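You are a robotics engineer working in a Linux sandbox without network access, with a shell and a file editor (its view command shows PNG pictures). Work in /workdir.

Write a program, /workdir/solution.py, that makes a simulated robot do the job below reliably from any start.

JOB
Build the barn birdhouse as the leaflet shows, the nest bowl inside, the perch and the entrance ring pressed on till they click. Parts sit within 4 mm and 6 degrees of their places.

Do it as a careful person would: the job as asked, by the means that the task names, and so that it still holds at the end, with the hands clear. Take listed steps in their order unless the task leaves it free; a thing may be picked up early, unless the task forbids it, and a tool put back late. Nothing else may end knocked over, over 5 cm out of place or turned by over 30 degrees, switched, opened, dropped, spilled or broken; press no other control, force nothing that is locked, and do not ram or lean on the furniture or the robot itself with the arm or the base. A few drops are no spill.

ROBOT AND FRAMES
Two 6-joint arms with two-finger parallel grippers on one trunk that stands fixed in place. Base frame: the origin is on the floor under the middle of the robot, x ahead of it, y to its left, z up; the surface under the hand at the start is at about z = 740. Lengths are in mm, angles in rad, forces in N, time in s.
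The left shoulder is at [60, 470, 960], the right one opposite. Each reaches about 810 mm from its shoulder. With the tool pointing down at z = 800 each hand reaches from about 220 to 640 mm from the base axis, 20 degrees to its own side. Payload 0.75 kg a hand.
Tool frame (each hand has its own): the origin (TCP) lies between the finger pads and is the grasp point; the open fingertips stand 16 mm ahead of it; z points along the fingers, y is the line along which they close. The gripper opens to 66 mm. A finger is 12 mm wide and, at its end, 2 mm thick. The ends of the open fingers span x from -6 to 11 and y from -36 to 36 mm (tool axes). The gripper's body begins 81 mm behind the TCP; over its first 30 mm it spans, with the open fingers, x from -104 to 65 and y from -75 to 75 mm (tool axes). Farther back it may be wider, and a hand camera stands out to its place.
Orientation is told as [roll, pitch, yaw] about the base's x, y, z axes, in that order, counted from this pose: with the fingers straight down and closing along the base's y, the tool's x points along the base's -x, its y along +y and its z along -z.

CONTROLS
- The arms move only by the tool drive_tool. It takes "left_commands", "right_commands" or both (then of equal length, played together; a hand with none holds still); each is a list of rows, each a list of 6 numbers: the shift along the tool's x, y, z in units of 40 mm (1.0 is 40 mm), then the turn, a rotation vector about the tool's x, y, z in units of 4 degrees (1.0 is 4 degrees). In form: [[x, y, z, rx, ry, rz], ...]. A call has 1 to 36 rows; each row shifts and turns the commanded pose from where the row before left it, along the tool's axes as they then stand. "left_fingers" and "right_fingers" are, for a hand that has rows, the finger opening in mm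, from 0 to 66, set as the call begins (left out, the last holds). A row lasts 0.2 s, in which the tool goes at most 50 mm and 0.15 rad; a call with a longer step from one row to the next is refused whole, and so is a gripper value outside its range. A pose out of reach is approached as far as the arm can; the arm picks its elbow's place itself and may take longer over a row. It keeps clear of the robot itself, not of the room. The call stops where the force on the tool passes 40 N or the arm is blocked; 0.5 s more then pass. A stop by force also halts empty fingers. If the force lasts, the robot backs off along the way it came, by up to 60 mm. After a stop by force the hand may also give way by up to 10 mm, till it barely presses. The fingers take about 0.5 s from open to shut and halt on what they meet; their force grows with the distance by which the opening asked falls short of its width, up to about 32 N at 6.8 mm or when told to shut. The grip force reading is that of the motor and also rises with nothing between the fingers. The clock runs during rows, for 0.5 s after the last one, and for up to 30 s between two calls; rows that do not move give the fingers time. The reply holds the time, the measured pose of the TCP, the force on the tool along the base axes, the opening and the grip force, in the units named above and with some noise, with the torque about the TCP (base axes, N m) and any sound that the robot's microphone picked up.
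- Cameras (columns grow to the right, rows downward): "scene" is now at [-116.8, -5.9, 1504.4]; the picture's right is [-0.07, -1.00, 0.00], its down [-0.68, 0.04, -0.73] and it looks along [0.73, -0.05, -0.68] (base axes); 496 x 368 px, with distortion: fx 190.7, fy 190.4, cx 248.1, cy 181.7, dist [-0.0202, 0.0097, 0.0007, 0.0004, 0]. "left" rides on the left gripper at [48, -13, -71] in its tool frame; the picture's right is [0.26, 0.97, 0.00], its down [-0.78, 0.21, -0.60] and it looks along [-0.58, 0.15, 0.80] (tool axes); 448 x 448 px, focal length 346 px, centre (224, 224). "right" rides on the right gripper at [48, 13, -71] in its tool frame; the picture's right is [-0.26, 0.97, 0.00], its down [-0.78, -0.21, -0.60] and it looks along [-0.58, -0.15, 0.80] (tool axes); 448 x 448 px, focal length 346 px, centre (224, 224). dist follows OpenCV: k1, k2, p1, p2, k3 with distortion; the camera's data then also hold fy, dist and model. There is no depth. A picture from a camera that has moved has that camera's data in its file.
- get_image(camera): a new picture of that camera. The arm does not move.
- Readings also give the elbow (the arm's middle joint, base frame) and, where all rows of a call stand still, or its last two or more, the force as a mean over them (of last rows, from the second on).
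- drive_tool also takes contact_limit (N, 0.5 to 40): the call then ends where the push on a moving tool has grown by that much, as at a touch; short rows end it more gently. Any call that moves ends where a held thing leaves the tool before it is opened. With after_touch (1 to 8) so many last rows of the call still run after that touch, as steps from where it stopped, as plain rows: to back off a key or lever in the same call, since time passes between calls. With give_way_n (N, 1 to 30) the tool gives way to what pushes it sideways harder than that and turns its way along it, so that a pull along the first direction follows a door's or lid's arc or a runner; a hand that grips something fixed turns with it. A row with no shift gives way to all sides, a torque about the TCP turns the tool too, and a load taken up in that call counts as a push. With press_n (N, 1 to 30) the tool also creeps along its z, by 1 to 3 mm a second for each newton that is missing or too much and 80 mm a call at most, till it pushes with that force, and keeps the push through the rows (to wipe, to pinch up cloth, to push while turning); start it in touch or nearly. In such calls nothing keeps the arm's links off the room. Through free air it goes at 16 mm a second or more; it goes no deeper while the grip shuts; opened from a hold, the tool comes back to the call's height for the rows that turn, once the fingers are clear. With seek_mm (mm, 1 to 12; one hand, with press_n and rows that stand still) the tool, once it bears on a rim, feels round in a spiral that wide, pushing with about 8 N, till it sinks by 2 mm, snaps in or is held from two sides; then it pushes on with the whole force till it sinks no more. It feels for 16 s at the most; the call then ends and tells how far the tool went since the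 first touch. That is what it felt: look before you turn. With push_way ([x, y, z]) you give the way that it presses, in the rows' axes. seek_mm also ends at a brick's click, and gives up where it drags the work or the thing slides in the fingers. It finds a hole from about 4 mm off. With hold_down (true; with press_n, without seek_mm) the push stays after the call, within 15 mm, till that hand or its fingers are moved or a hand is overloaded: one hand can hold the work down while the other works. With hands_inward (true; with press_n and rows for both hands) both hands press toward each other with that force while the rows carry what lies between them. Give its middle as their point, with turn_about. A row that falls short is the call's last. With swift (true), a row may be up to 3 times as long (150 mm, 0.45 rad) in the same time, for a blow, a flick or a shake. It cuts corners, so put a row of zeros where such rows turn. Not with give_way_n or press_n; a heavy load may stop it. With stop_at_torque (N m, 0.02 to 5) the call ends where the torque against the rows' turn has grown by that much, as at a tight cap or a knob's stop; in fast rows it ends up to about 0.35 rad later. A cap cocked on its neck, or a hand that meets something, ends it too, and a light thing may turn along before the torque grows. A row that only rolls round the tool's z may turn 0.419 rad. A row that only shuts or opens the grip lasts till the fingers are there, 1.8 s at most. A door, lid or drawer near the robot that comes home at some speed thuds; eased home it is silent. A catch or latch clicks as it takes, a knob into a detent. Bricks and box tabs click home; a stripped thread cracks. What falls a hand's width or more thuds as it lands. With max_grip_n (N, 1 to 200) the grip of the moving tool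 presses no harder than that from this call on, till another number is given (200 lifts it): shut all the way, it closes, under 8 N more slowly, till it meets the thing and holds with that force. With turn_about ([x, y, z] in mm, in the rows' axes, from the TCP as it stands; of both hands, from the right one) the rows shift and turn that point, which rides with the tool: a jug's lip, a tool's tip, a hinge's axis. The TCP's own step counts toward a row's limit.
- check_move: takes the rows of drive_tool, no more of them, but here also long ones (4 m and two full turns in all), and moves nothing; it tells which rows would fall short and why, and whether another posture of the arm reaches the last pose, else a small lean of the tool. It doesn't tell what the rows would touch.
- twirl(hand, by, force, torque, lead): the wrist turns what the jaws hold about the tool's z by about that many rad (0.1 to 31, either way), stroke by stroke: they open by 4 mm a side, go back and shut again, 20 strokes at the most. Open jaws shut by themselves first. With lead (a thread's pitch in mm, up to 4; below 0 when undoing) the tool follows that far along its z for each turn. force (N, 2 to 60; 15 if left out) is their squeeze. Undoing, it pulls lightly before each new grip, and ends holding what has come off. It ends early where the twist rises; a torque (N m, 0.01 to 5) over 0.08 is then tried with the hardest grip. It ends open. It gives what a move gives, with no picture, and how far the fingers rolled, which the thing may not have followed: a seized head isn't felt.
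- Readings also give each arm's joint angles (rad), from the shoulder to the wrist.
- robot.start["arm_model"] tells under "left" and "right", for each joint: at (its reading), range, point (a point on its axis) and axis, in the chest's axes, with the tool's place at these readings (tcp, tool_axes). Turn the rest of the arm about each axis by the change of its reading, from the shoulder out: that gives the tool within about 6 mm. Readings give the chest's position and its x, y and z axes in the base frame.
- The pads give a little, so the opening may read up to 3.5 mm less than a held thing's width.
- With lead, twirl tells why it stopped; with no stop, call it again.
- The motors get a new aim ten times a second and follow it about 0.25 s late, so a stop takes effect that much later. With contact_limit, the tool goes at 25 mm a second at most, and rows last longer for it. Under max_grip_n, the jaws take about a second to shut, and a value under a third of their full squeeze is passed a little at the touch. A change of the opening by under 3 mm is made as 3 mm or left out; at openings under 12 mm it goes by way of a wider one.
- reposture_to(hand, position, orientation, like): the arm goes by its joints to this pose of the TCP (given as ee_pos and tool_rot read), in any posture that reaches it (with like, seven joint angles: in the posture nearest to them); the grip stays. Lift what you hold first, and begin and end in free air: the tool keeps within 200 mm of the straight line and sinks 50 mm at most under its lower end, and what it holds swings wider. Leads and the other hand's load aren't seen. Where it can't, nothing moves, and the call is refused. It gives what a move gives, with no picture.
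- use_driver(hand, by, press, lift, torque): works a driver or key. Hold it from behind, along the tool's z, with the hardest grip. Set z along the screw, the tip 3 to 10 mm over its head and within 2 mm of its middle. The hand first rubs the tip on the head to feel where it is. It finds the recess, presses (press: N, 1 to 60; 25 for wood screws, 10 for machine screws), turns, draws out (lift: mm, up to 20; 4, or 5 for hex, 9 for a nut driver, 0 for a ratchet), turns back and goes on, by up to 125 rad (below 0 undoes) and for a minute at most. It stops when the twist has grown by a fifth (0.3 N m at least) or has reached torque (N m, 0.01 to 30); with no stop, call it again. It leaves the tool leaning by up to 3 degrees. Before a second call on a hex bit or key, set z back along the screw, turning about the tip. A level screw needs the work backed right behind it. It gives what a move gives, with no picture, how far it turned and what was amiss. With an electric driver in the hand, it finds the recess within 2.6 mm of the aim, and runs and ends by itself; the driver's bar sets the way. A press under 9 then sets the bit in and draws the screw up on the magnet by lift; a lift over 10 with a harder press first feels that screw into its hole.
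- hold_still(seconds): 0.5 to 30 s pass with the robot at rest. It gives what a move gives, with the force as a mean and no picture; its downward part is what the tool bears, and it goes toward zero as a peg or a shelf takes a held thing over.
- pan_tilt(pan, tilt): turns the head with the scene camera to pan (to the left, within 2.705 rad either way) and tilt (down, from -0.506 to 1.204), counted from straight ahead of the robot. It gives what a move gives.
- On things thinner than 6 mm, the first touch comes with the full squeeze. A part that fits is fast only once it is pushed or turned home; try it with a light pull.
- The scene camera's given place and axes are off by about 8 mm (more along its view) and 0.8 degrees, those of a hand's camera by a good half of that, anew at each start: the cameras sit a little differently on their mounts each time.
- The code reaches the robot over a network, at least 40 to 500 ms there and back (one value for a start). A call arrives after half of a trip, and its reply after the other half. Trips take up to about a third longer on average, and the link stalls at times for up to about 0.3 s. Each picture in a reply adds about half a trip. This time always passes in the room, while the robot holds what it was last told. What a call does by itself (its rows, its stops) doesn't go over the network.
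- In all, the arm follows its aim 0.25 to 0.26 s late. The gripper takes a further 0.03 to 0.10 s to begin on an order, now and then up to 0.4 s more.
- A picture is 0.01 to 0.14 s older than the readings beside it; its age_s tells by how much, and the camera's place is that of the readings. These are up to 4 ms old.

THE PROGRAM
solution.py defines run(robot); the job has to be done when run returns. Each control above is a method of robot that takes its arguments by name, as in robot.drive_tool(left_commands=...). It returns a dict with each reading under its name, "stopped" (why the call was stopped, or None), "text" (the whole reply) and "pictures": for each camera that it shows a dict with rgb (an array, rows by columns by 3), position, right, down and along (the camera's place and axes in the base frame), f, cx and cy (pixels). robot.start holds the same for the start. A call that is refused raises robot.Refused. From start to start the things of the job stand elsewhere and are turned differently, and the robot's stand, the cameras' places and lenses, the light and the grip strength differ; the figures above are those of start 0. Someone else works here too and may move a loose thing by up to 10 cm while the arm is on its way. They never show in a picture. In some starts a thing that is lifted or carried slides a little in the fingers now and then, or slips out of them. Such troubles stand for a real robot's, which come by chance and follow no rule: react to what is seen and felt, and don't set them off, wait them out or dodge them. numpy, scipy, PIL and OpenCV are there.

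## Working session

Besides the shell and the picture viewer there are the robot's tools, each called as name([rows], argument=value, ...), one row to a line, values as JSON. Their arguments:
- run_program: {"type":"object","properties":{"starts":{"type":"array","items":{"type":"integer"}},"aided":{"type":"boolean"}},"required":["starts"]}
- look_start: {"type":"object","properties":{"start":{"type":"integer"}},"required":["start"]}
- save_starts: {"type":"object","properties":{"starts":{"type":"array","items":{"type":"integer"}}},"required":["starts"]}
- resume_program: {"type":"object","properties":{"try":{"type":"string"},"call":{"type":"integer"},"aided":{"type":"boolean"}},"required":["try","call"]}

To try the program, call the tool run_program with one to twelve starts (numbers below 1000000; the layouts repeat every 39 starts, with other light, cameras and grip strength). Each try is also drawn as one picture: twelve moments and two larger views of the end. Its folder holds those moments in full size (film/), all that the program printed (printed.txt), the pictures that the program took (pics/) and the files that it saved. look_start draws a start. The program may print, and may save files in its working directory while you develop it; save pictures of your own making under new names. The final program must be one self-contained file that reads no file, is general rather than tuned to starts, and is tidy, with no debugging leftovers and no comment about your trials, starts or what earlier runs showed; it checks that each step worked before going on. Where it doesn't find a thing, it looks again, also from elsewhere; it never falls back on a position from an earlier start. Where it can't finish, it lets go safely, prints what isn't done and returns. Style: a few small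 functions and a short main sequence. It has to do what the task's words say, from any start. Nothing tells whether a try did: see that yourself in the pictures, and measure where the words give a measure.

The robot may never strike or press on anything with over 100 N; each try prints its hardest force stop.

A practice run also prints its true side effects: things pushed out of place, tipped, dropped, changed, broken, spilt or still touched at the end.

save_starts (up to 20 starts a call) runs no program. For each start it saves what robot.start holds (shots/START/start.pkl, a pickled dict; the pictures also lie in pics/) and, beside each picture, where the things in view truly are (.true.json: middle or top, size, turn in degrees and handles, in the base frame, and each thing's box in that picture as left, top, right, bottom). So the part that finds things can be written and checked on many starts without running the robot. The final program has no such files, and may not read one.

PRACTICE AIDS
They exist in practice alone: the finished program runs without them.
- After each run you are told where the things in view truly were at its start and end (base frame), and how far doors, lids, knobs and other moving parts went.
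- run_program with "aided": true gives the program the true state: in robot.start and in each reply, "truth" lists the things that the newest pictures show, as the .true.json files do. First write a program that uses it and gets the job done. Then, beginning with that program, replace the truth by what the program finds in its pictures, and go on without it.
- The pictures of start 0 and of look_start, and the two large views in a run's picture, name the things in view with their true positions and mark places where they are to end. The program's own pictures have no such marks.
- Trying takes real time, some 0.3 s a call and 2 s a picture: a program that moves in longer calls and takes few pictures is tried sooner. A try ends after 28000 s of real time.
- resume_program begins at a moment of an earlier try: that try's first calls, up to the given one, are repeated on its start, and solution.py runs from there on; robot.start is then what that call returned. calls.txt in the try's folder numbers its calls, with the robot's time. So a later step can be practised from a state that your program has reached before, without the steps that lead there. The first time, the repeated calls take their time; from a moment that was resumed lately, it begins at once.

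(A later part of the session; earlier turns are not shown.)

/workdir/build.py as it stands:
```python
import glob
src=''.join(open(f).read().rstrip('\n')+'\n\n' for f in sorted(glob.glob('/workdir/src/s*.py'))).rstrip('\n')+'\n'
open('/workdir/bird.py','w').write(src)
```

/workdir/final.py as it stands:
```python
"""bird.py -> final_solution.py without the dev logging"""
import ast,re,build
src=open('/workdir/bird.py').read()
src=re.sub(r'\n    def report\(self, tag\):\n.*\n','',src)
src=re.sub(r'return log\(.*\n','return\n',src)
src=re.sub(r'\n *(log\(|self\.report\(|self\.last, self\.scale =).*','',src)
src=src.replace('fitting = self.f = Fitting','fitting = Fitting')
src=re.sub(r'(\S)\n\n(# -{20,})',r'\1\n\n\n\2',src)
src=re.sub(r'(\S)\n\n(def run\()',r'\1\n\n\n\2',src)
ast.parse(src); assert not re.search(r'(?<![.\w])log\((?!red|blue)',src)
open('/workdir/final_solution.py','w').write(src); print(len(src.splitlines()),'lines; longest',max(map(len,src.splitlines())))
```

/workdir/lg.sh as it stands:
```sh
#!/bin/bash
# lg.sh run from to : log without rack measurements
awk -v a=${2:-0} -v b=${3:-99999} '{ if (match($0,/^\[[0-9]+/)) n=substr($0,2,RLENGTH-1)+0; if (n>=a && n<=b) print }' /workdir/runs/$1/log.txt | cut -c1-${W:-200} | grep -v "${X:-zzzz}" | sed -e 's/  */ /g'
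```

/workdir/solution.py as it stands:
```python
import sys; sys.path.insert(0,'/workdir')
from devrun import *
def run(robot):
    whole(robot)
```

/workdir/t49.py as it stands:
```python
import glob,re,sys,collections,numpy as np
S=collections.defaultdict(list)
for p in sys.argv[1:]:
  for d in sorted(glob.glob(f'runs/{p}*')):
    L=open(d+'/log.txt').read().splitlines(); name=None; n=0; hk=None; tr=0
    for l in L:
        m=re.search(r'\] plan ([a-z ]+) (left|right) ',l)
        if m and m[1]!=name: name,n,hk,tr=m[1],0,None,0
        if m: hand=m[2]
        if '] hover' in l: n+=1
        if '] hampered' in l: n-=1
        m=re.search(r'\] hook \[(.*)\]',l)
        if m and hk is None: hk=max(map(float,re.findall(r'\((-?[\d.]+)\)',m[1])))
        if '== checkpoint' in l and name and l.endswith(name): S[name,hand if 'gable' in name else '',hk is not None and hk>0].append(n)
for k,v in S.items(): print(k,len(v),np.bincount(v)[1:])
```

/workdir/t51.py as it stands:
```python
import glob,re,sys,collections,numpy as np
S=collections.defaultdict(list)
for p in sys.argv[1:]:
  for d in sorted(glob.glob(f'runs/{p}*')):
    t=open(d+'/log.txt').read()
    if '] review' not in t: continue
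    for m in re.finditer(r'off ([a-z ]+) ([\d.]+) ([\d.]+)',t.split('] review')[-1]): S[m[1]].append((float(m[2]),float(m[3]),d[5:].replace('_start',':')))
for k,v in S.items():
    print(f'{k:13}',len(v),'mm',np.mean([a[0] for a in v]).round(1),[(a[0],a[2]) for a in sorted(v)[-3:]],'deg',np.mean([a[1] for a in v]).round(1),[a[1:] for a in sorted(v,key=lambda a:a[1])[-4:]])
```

```bash
cd /workdir; cat ev.sh; ./ev.sh 058 408 419 | cut -c1-250
```

```text
#!/bin/bash
# ev.sh run from to: events only
X='\] \+[lrs] \|settle\|sight\|hover\|slide\|in hand\|checkpoint\|^ \|^Trace' ./lg.sh $1 ${2:-0} ${3:-9999} | cut -c1-${C:-120}awk: fatal: cannot open file `/workdir/runs/058/log.txt' for reading: No such file or directory
```

```bash
cd /workdir && python t49.py 058 2>&1 | tail -30; python t51.py 058 2>&1 | tail -20
```

```text
('floor', '', False) 12 []
('bowl', '', False) 12 [12]
('far wall', '', False) 12 [12]
('near wall', '', False) 12 [12]
('flower gable', 'left', True) 12 [4 4 0 2 1 1]
('front gable', 'left', False) 11 [6 4 1]
('perch', '', False) 12 [8 2 0 2]
('ring', '', True) 12 [11  0  0  1]
('beam', '', True) 12 [12]
('first panel', '', False) 12 [9 1 0 1 0 0 0 1]
('second panel', '', False) 12 [6 2 2 2]
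('cupola', '', False) 12 [10  2]
('hat', '', False) 12 [9 2 0 0 0 1]
('vane', '', False) 12 [12]
('front gable', 'left', True) 1 [1]
bowl          12 mm 0.7 [(0.8, '058:413'), (0.8, '058:414'), (0.8, '058:415')] deg 0.4 [(0.4, '058:417'), (0.4, '058:418'), (0.4, '058:419'), (0.6, '058:415')]
far wall      12 mm 0.0 [(0.0, '058:417'), (0.0, '058:418'), (0.0, '058:419')] deg 0.0 [(0.0, '058:416'), (0.0, '058:417'), (0.0, '058:418'), (0.0, '058:419')]
near wall     12 mm 0.6 [(0.9, '058:414'), (0.9, '058:418'), (1.0, '058:412')] deg 0.5 [(0.6, '058:418'), (0.7, '058:408'), (0.7, '058:412'), (0.8, '058:416')]
flower gable  12 mm 0.6 [(0.9, '058:415'), (0.9, '058:412'), (1.0, '058:418')] deg 0.7 [(0.9, '058:410'), (0.9, '058:411'), (1.0, '058:413'), (1.1, '058:418')]
front gable   12 mm 0.4 [(0.6, '058:419'), (0.6, '058:413'), (0.6, '058:417')] deg 0.3 [(0.4, '058:413'), (0.4, '058:415'), (0.4, '058:416'), (0.5, '058:417')]
beam          12 mm 1.0 [(1.2, '058:411'), (1.2, '058:415'), (1.6, '058:416')] deg 1.5 [(1.9, '058:412'), (1.9, '058:417'), (2.1, '058:415'), (2.1, '058:416')]
first panel   12 mm 0.7 [(0.9, '058:409'), (1.0, '058:413'), (1.0, '058:418')] deg 0.5 [(0.6, '058:410'), (0.6, '058:418'), (0.7, '058:412'), (1.1, '058:417')]
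second panel  12 mm 1.1 [(1.3, '058:415'), (1.3, '058:412'), (1.3, '058:416')] deg 0.3 [(0.4, '058:414'), (0.4, '058:417'), (0.4, '058:418'), (0.4, '058:419')]
cupola        12 mm 1.5 [(2.1, '058:414'), (2.2, '058:417'), (2.3, '058:419')] deg 0.8 [(1.0, '058:419'), (1.1, '058:416'), (1.1, '058:417'), (1.4, '058:411')]
hat           12 mm 0.9 [(1.1, '058:419'), (1.4, '058:414'), (1.5, '058:415')] deg 0.9 [(1.1, '058:411'), (1.2, '058:413'), (1.3, '058:417'), (1.9, '058:416')]
vane          12 mm 1.7 [(2.0, '058:417'), (2.2, '058:415'), (2.4, '058:414')] deg 1.6 [(1.5, '058:415'), (2.1, '058:417'), (2.2, '058:413'), (3.3, '058:416')]
```

View /workdir/runs/058_start408/film.png

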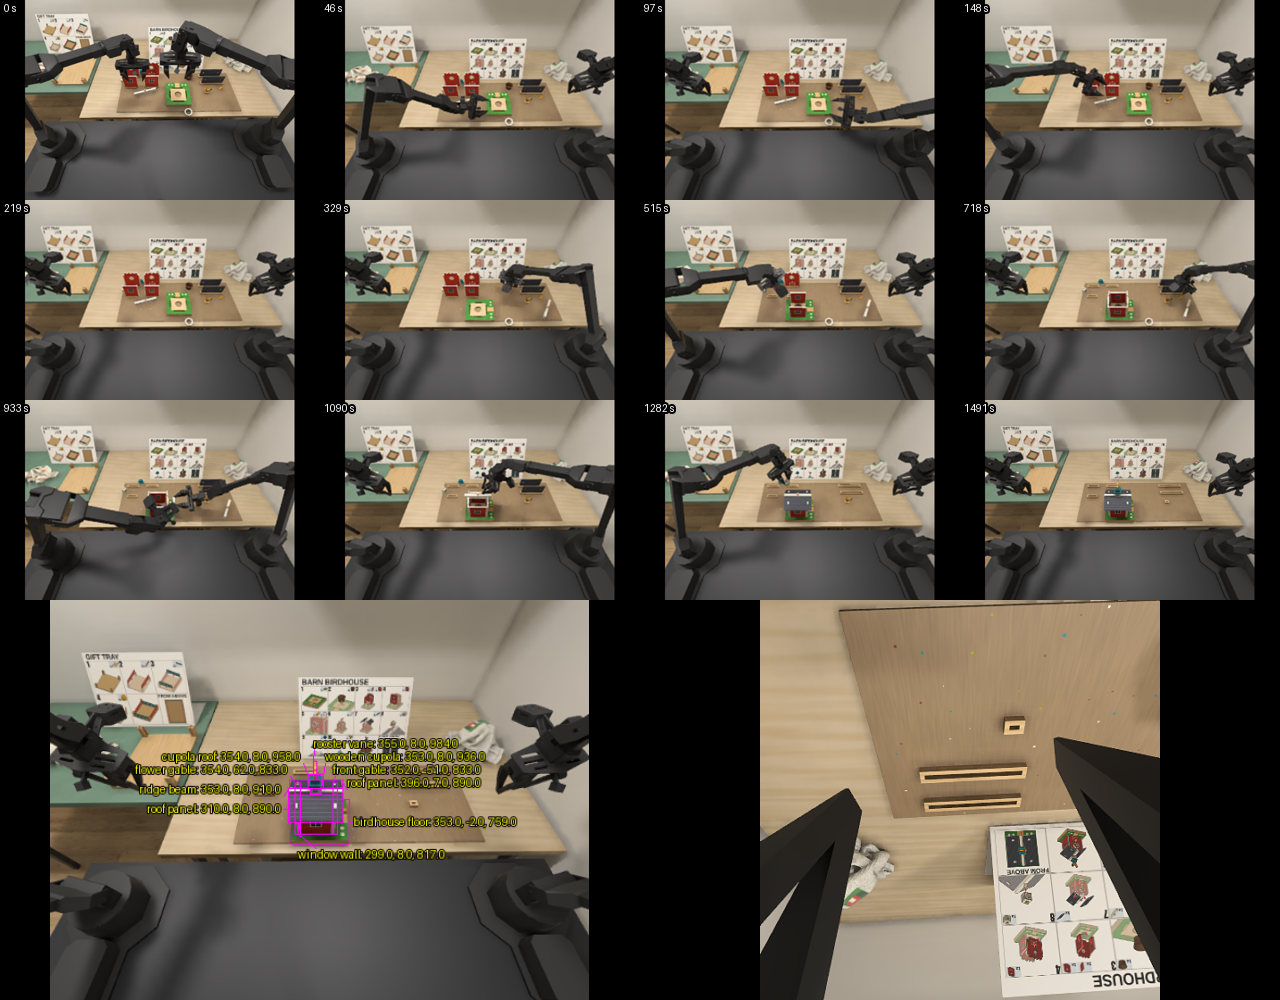

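```bash
cd /workdir && python build.py && python final.py && sed -n 1,420p final_solution.py
```

```text
2469 lines; longest 135
"""Builds the barn birdhouse with two arms and their hand cameras."""
import contextlib
import copy
import functools
import heapq
import itertools
import re

import cv2
import numpy as np
from scipy.sparse.csgraph import dijkstra
from scipy.spatial import KDTree
from scipy.spatial.distance import cdist
from scipy.spatial.transform import Rotation


# ---------------------------------------------------------------- geometry

EYE = np.eye(4)
X, Y, Z = np.eye(3)
norm = np.linalg.norm
inv = np.linalg.inv


class Trouble(Exception):
    """A step did not work out."""


class Lost(Trouble):
    """A part is not where it was thought to be."""

    def __init__(self, name):
        super().__init__(f"the {name} is not where it was")
        self.name = name


def pose(turn=np.eye(3), place=(0, 0, 0)):
    out = np.eye(4)
    out[:3, :3], out[:3, 3] = turn, place
    return out


def shift(*place):
    return pose(place=np.hstack(place))


def spin(axis, degrees):
    return pose(Rotation.from_rotvec(np.radians(degrees) * unit(axis)).as_matrix())


def unit(vector):
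    return np.asarray(vector, float) / (norm(vector, axis=-1, keepdims=True) + 1e-12)


def carry(frame, points):
    return np.asarray(points, float) @ frame[:3, :3].T + frame[:3, 3]


def to_pose(twist):
    return pose(cv2.Rodrigues(np.array(twist[3:], float))[0], twist[:3])


def to_twist(frame):
    return np.r_[frame[:3, 3], Rotation.from_matrix(frame[:3, :3]).as_rotvec()]


def about(point, motion):
    return shift(point) @ motion @ shift(-np.asarray(point, float))


def adjoint(frame):
    """Maps a small motion given in the frame to the same motion in its parent."""
    turn = frame[:3, :3]
    return np.block([[turn, np.cross(frame[:3, 3], turn.T).T], [np.zeros((3, 3)), turn]])


def gap(first, second):
    """Distance (mm) and angle (degrees) between two poses."""
    twist = to_twist(inv(first) @ second)
    return norm(twist[:3]), np.degrees(norm(twist[3:]))


def between(first, second, share):
    return first @ to_pose(to_twist(inv(first) @ second) * share)


def spread(mm, degrees):
    """Covariance of a pose from its standard deviations."""
    return np.diag(np.r_[np.ones(3) * mm, np.ones(3) * np.radians(degrees)] ** 2)


# ---------------------------------------------------------------- the kit's shapes

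UPRIGHT = spin(X, 90)
SLOPE = 30
EAVE = np.array([58, 105.4])
UPHILL = np.array([-np.cos(np.radians(SLOPE)), np.sin(np.radians(SLOPE))])
OUTWARD = np.array([UPHILL[1], -UPHILL[0]])
NOTCH, HOLE, PEG, TAB = 123.5, 88.3, 46.3, 12.6


def rect(width, height, x=0, y=0):
    return np.array([[-1, -1], [1, -1], [1, 1], [-1, 1]]) * [width / 2, height / 2] + [x, y]


def circle(radius, x=0, y=0, corners=28):
    angle = np.arange(corners) * 2 * np.pi / corners
    return np.c_[x + radius * np.cos(angle), y + radius * np.sin(angle)]


def mirrored(half):
    return np.vstack([half, (np.array(half) * [-1, 1])[::-1]])


def level(outline, z):
    return np.c_[outline, np.full(len(outline), float(z))]


class Shape:
    """Painted faces and sampled edges for the cameras, boxes for clearance."""

    def __init__(self, *boxes):
        self.faces, self.edges = [], np.zeros((0, 3, 3))
        self.boxes = np.array(boxes, float).reshape(-1, 2, 3)

    def edge(self, start, end, facing=np.zeros(3)):
        count = max(1, round(norm(end - start) / 2))
        points = start + np.outer((np.arange(count) + .5) / count, end - start)
        rows = np.stack(np.broadcast_arrays(points, unit(end - start), facing), 1)
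        self.edges = np.concatenate([self.edges, rows])

    def loop(self, corners):
        for start, end in zip(corners, np.roll(corners, -1, 0)):
            self.edge(start, end)
        return self

    def face(self, outline, z, paint, frame=EYE, holes=()):
        loops = [carry(frame, level(loop, z)) for loop in [outline, *holes]]
        self.faces.append((loops, paint))
        for corners in loops:
            self.loop(corners)
        return self

    def skirt(self, low, high, paint, frame=EYE):
        low, high = carry(frame, low), carry(frame, high)
        for i in range(len(low)):
            self.faces.append(([np.array([low[i - 1], low[i], high[i], high[i - 1]])], paint))
            before, after = unit(low[i - 1] - low[i - 2]), unit(low[i] - low[i - 1])
            rounded = before @ after > .9
            facing = unit(np.cross(before + after, high[i - 1] - low[i - 1]))
            self.edge(low[i - 1], high[i - 1], facing * rounded)
        return self

    def prism(self, outline, z0, z1, paint, side=None, frame=EYE, holes=(), ends=((), ())):
        self.face(outline, z0, paint, frame, [*holes, *ends[0]])
        self.face(outline, z1, paint, frame, [*holes, *ends[1]])
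        for loop in [outline, *holes]:
            self.skirt(level(loop, z0), level(loop, z1), side or paint, frame)
        return self

    def pit(self, outline, z0, z1, paint):
        return self.skirt(level(outline, z0), level(outline, z1), paint).face(outline, z1, paint)

    def decal(self, outline, paint, layer=1, holes=()):
        for side in (-1, 1):
            self.face(outline, side * (4 + .03 * layer), paint, UPRIGHT, holes)
        return self

    def hull(self):
        """Points on the boxes' surfaces, to test the clearance of a carried part."""
        grids = [itertools.product(*[np.linspace(a, b, 2 + int((b - a) / 14)) for a, b in box.T])
                 for box in self.boxes]
        return np.array(list(itertools.chain(*grids)))


def floor_shape():
    slots = [rect(72.7, 8.7, 0, s * 54) for s in (-1, 1)] + [rect(8.7, 56.7, s * 54) for s in (-1, 1)]
    shape = Shape([(-80, -100, -26), (80, 80, 0)])
    lawn, seat = rect(160, 180, 0, -10), circle(22.6)
    shape.face(lawn, 0, "green", holes=slots + [seat]).pit(lawn, 0, -26, "wood")
    for slot in slots:
        shape.pit(slot, 0, -13, "shade")
    shape.pit(seat, 0, -14, "wood").face(rect(100, 100), .03, "wood", holes=[seat])
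    return shape.face(rect(32, 41.6, 0, -79.2), .03, "wood")


def wall_shape():
    outline = mirrored([(27, -TAB), (28, 1 - TAB), (28, 0), (49.5, 0), (49.5, 103.5)])
    shape = Shape([(-49.5, -4, 0), (49.5, 4, 103.5)], [(-28, -4, -TAB), (28, 4, 0)])
    shape.prism(outline, -4, 4, "red", "white", UPRIGHT).decal(rect(35, 35, 0, 60.4), "white")
    for a in (-1, 1):
        shape.decal(rect(4.2, 103.5, a * 47.4, 51.75), "white")
        for b in (-1, 1):
            shape.decal(rect(14, 14, a * 8, 60.4 + b * 8), "navy", 2)
    return shape


def gable_shape(front):
    roof = [(0, 0), (17, 0), (17, 10), (18, 11), (31.7, 11), (32.7, 10), (32.7, 0), (58.3, 0)]
    half = [(35, -TAB), (36, 1 - TAB), (36, 0), (58, 0)]
    half += [EAVE + s * UPHILL + h * OUTWARD for s, h in roof] + [(7.5, NOTCH)]
    boxes = [[(-58, -4, 0), (58, 4, 108)], [(-36, -4, -TAB), (36, 4, 0)], [(-48, -4, 108), (48, 4, NOTCH)],
             [(7.5, -4, NOTCH), (40, 4, 133)], [(-40, -4, NOTCH), (-7.5, 4, 133)]]
    if front:
        boxes += [[(-16, -10, HOLE - 16), (16, -4, HOLE + 16)], [(-3, -13, PEG - 3), (3, -4, PEG + 3)]]
    holes = [circle(14, 0, HOLE)] if front else []
    shape = Shape(*boxes).prism(mirrored(half), -4, 4, "red", "white", UPRIGHT, holes)
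    for side in (-1, 1):
        shape.decal(rect(4.6, 104, side * 55.7, 52), "white")
    if front:
        shape.prism(circle(17.1, 0, HOLE), 4.03, 10, "wood", frame=UPRIGHT, holes=holes)
        shape.prism(circle(3, 0, PEG, 16), 4.03, 12.8, "wood", frame=UPRIGHT)
    return shape


def panel_shape():
    holes = [rect(9.7, 16.3, side * 54.2, 4.2) for side in (-1, 1)]
    return Shape([(-76, -4, -37), (76, 4, 37)]).prism(rect(152, 74), -4, 4, "navy", None, UPRIGHT, holes)


def beam_shape():
    shape = Shape([(-7, -76, 0), (7, 76, 24)], [(-7, -49, -4), (7, 49, 0)], [(-5, -5, 24), (5, 5, 35)])
    shape.prism(rect(14, 152), 0, 24, "white").pit(rect(14, 98), 0, -4, "white")
    return shape.prism(rect(10, 10), 24.03, 35, "wood")


def cupola_shape():
    socket = rect(10.8, 10.8)
    shape = Shape([(-14, -14, 0), (14, 14, 28)], [(-5, -5, 28), (5, 5, 35)])
    shape.prism(rect(28, 28), 0, 28, "white", ends=([socket], [])).pit(socket, 0, 11, "shade")
    return shape.prism(rect(10, 10), 28.03, 35, "wood")


def hat_shape():
    socket, slot = rect(10.6, 10.6), rect(12.8, 6.6)
    shape = Shape([(-19, -19, 0), (19, 19, 7.5)], [(-13, -13, 7.5), (13, 13, 23.5)])
    shape.prism(rect(38, 38), 0, 7.5, "teal", ends=([socket], [])).pit(socket, 0, 7.5, "deep")
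    shape.prism(rect(26, 26), 7.53, 23.5, "teal", ends=([], [slot]))
    return shape.pit(slot, 23.5, 10.5, "deep")


def vane_shape():
    outline = [(4.2, -12.7), (6, -10.9), (6, 0), (9, 0), (9, 3.7), (7, 6.7), (16.5, 14.8), (17.8, 29),
               (23.6, 31.7), (16.7, 40.3), (11.5, 40.5), (7, 33), (4.2, 23.5), (-6, 24), (-13, 33),
               (-17.5, 38.7), (-25.4, 32.5), (-23.7, 18.3), (-14.8, 13.4), (-7, 6.7), (-9, 3.7), (-9, 0),
               (-6, 0), (-6, -10.9), (-4.2, -12.7)]
    shape = Shape([(-25, -3, 13), (23, 3, 40)], [(-9, -3, 0), (9, 3, 13)], [(-6, -3, -12.7), (6, 3, 0)])
    return shape.prism(np.array(outline), -3, 3, "yellow", frame=UPRIGHT)


def ring_shape():
    shape = Shape([(-24, -10, -6), (24, 10, 6)], [(-10, -24, -6), (10, 24, 6)], [(-18, -18, -6), (18, 18, 6)])
    return shape.prism(circle(24), -6, 6, "white", holes=[circle(17.3)])


def perch_shape():
    rim, socket, cap = circle(6.5, corners=20), circle(3.3, corners=16), circle(5, corners=20)
    shape = Shape([(-6, -6, -18), (6, 6, 18)]).face(rim, -18, "yellow", holes=[socket])
    shape.skirt(level(rim, -18), level(rim, 16.5), "yellow").pit(socket, -18, -8, "ochre")
    return shape.skirt(level(rim, 16.5), level(cap, 18), "yellow").face(cap, 18, "yellow")


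def bowl_shape():
    foot, rim, lining = circle(21.3), circle(27.8), circle(18.7)
    shape = Shape([(-26, -12, 13), (26, 12, 34)], [(-12, -26, 13), (12, 26, 34)], [(-20, -20, 0), (20, 20, 34)])
    shape.faces += Shape().skirt(level(lining, 5), level(rim * .96, 34.3), "brown").faces
    shape.skirt(level(foot, 13), level(foot, 0), "brown").face(foot, .6, "brown").face(lining, 5, "lining")
    return shape.skirt(level(foot, 13), level(rim, 34.3), "brown").loop(level(rim, 34.3))


def finger_section(opening, side, z):
    """The four corners of a finger's cross-section at z in the tool's frame."""
    share = (16 - z) / 51
    back, front, inner, outer = np.array([-1.2, 8.8, 0, 1.8]) + share * np.array([-18.2, 10.1, 4.9, 22.6])
    corners = np.array([(back, inner), (front, inner), (front, outer), (back, outer)])
    return level((corners + [0, opening / 2]) * [1, side], z)


def fingers_shape(opening):
    shape = Shape()
    for side in (-1, 1):
        tip, middle, root = [finger_section(opening, side, z) for z in (16, -30, -62)]
        shape.skirt(tip, middle, "black").face(tip[:, :2], 16, "black")
        shape.faces += Shape().skirt(middle, root, "black").faces
    return shape


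def board_shape():
    """The project board with its racks, and the table under it."""
    shape = Shape([(-999, -999, -99), (999, 999, -6)], [(-170, -400, -6), (170, 400, 0)])
    shape.face(rect(340, 800), 0, "board")
    for name, size in RACKS.items():
        x, y = RACKED[name][:2, 3]
        shape.prism(rect(*size, x, y), .03, 12, "wood")
        shape.boxes = np.r_[shape.boxes, [level(rect(*size, x, y), 0)[[0, 2]] + [[0, 0, 0], [0, 0, 12]]]]
    return shape


def joined(frames):
    """One shape of several parts at these poses."""
    shape = Shape()
    for name, frame in frames.items():
        part = SHAPES[name]
        shape.faces += [([carry(frame, loop) for loop in loops], paint) for loops, paint in part.faces]
        shape.edges = np.r_[shape.edges, part.edges @ frame[:3, :3].T + np.outer([1, 0, 0], frame[:3, 3])]
    return shape


BOARD = 746
RACKED = {name: shift(x, y, z) @ spin(Z, yaw) for name, x, y, z, yaw in [
    ("far wall", 30, 322, TAB, -90), ("near wall", 30, 178, TAB, -90),
    ("flower gable", 130, 325, TAB, -90), ("front gable", 130, 180, TAB, -90),
    ("first panel", 60, -255, 37, -90), ("second panel", 130, -255, 37, -90), ("vane", -25, -202, 12.7, 90)]}
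RACKS = {"far wall": (25, 73), "near wall": (25, 73), "flower gable": (25, 89), "front gable": (25, 89),
         "first panel": (25, 169), "second panel": (25, 169), "vane": (23, 29)}
SHAPES = {
    "floor": floor_shape(), "bowl": bowl_shape(), "far wall": wall_shape(), "near wall": wall_shape(),
    "flower gable": gable_shape(False), "front gable": gable_shape(True), "perch": perch_shape(),
    "ring": ring_shape(), "beam": beam_shape(), "first panel": panel_shape(), "second panel": panel_shape(),
    "cupola": cupola_shape(), "hat": hat_shape(), "vane": vane_shape(), "board": board_shape()}


# ---------------------------------------------------------------- pictures

# Mean and spread of a paint's log brightness, log(red / green) and log(blue / green) on a face that looks up.
PAINTS = {
    "any": ((4.7, .17, -.25), (.8, .4, .4)),
    "board": ((4.85, .21, -.28), (.27, .045, .05)),
    "table": ((5.15, .15, -.26), (.25, .045, .06)),
    "wood": ((5.12, .19, -.33), (.32, .06, .08)),
    "white": ((5.36, .05, -.1), (.32, .05, .06)),
    "red": ((4.75, 1.05, -.33), (.35, .28, .16)),
    "green": ((4.65, -.49, -.74), (.33, .16, .18)),
    "teal": ((4.75, -.7, .02), (.33, .28, .11)),
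    "deep": ((4.05, -.95, .06), (.4, .5, .15)),
    "yellow": ((4.92, .31, -1.08), (.33, .14, .3)),
    "ochre": ((4.2, .35, -.9), (.45, .2, .4)),
    "brown": ((4.48, .32, -.4), (.3, .09, .12)),
    "lining": ((4.3, .21, -.19), (.33, .07, .09)),
    "navy": ((4.38, .02, .05), (.33, .08, .12)),
    "shade": ((4.42, -.05, -.41), (.4, .3, .14)),
    "black": ((4.15, .05, -.07), (.38, .06, .08)),
}
PAINT = {name: i for i, name in enumerate(PAINTS)}
MEAN, SPREAD = np.array(list(PAINTS.values()), np.float32).transpose(1, 0, 2)
PLAIN = np.array([PAINT[paint] for paint in "any board table white green teal yellow navy lining".split()]
                 + [PAINT[paint] + .5 for paint in "wood red teal yellow brown black".split()])
SIDELONG = np.float32([-.6, .08, -.09])


def expected(paint):
    """A paint's colour. The paint number's fraction grows as its face turns away from the light."""
    whole = np.asarray(paint).astype(int)
    return MEAN[whole] + SIDELONG * np.float32(2 * (paint - whole))[..., None]


def likeness(tint, paint):
    return np.exp(-.25 * (((tint - expected(paint)) / SPREAD[np.asarray(paint).astype(int)]) ** 2).sum(-1))


class Picture:
    """A camera's picture with its lens and the colour features."""

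    def __init__(self, data, cast):
        self.rgb = data["rgb"]
        self.size = np.array(self.rgb.shape[1::-1])
        self.focal, self.centre = data["f"], np.array([data["cx"], data["cy"]]) - .5
        axes = np.c_[data["right"], data["down"], data["along"]]
        self.told = pose(Rotation.from_matrix(axes).as_matrix(), data["position"])
        self.light = ((self.rgb / 255) ** 2.2).astype(np.float32)
        red, green, blue = cv2.split(cv2.GaussianBlur(self.rgb.astype(np.float32), (0, 0), .7) + 8)
        self.tint = np.log(np.dstack([(red + green + blue) / 3, red / green, blue / green])) - np.float32(cast)

    def classes(self):
        """The likeliest paint of each pixel."""
        odds = [likeness(self.tint, paint) ** 2 / SPREAD[int(paint)].prod() for paint in PLAIN]
        return PLAIN.astype(int)[np.argmax(odds, 0)]

    def project(self, points):
        return points[..., :2] / np.maximum(points[..., 2:], 3) * self.focal + self.centre

    def rays(self, pixels):
        flat = (np.asarray(pixels, float) - self.centre) / self.focal
        return np.concatenate([flat, np.ones_like(flat[..., :1])], -1)

    def inside(self, pixels, margin):
        return ((pixels > margin) & (pixels < self.size - 1 - margin)).all(-1)

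    def render(self, items, onto=None):
        """Nearness (1 / depth) and paint of each pixel for shapes posed in the camera's frame."""
        near, paints = np.zeros((2, *self.size[::-1]), np.float32) if onto is None else np.array(onto)
        for shape, frame in items:
            for loops, paint in shape.faces:
                loops = [carry(frame, loop) for loop in loops]
                depths, pixels = loops[0][:, 2], [self.project(loop) for loop in loops]
                low = np.maximum(np.floor(pixels[0].min(0)), 0).astype(int)
                high = np.minimum(np.ceil(pixels[0].max(0)) + 1, self.size).astype(int)
                if depths.max() < 5 or (high <= low).any():
                    continue
                moment = loops[0].T @ np.roll(loops[0], -1, 0)
                normal = (moment - moment.T)[[1, 2, 0], [2, 0, 1]]
                normal /= normal @ loops[0][0] + 1e-9
                dim = np.clip(1.001 + unit(normal) @ self.told[2, :3], 0, 1.3) / 2
                mask = np.zeros((high - low)[::-1], np.uint8)
                cv2.fillPoly(mask, [np.int32((loop - low) * 16) for loop in pixels], 1, shift=4)
                u, v = [(np.arange(low[k], high[k]) - self.centre[k]) * normal[k] / self.focal for k in (0, 1)]
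                value = np.clip(u + v[:, None] + normal[2], 1 / depths.max(), 1 / max(depths.min(), 5))
                window = np.s_[low[1]:high[1], low[0]:high[0]]
                front = (mask > 0) & (value > near[window])
                near[window][front], paints[window][front] = value[front], PAINT[paint] + dim
        return near, paints


def sample(image, pixels, way=cv2.INTER_LINEAR):
    pixels = pixels.astype(np.float32)
    return cv2.remap(image, pixels[..., 0], pixels[..., 1], way, borderMode=cv2.BORDER_REPLICATE)


class Outline:
```

```bash
cd /workdir && cp -r src src_c17 && cp final_solution.py solution.py
```

```text
(no output)
```

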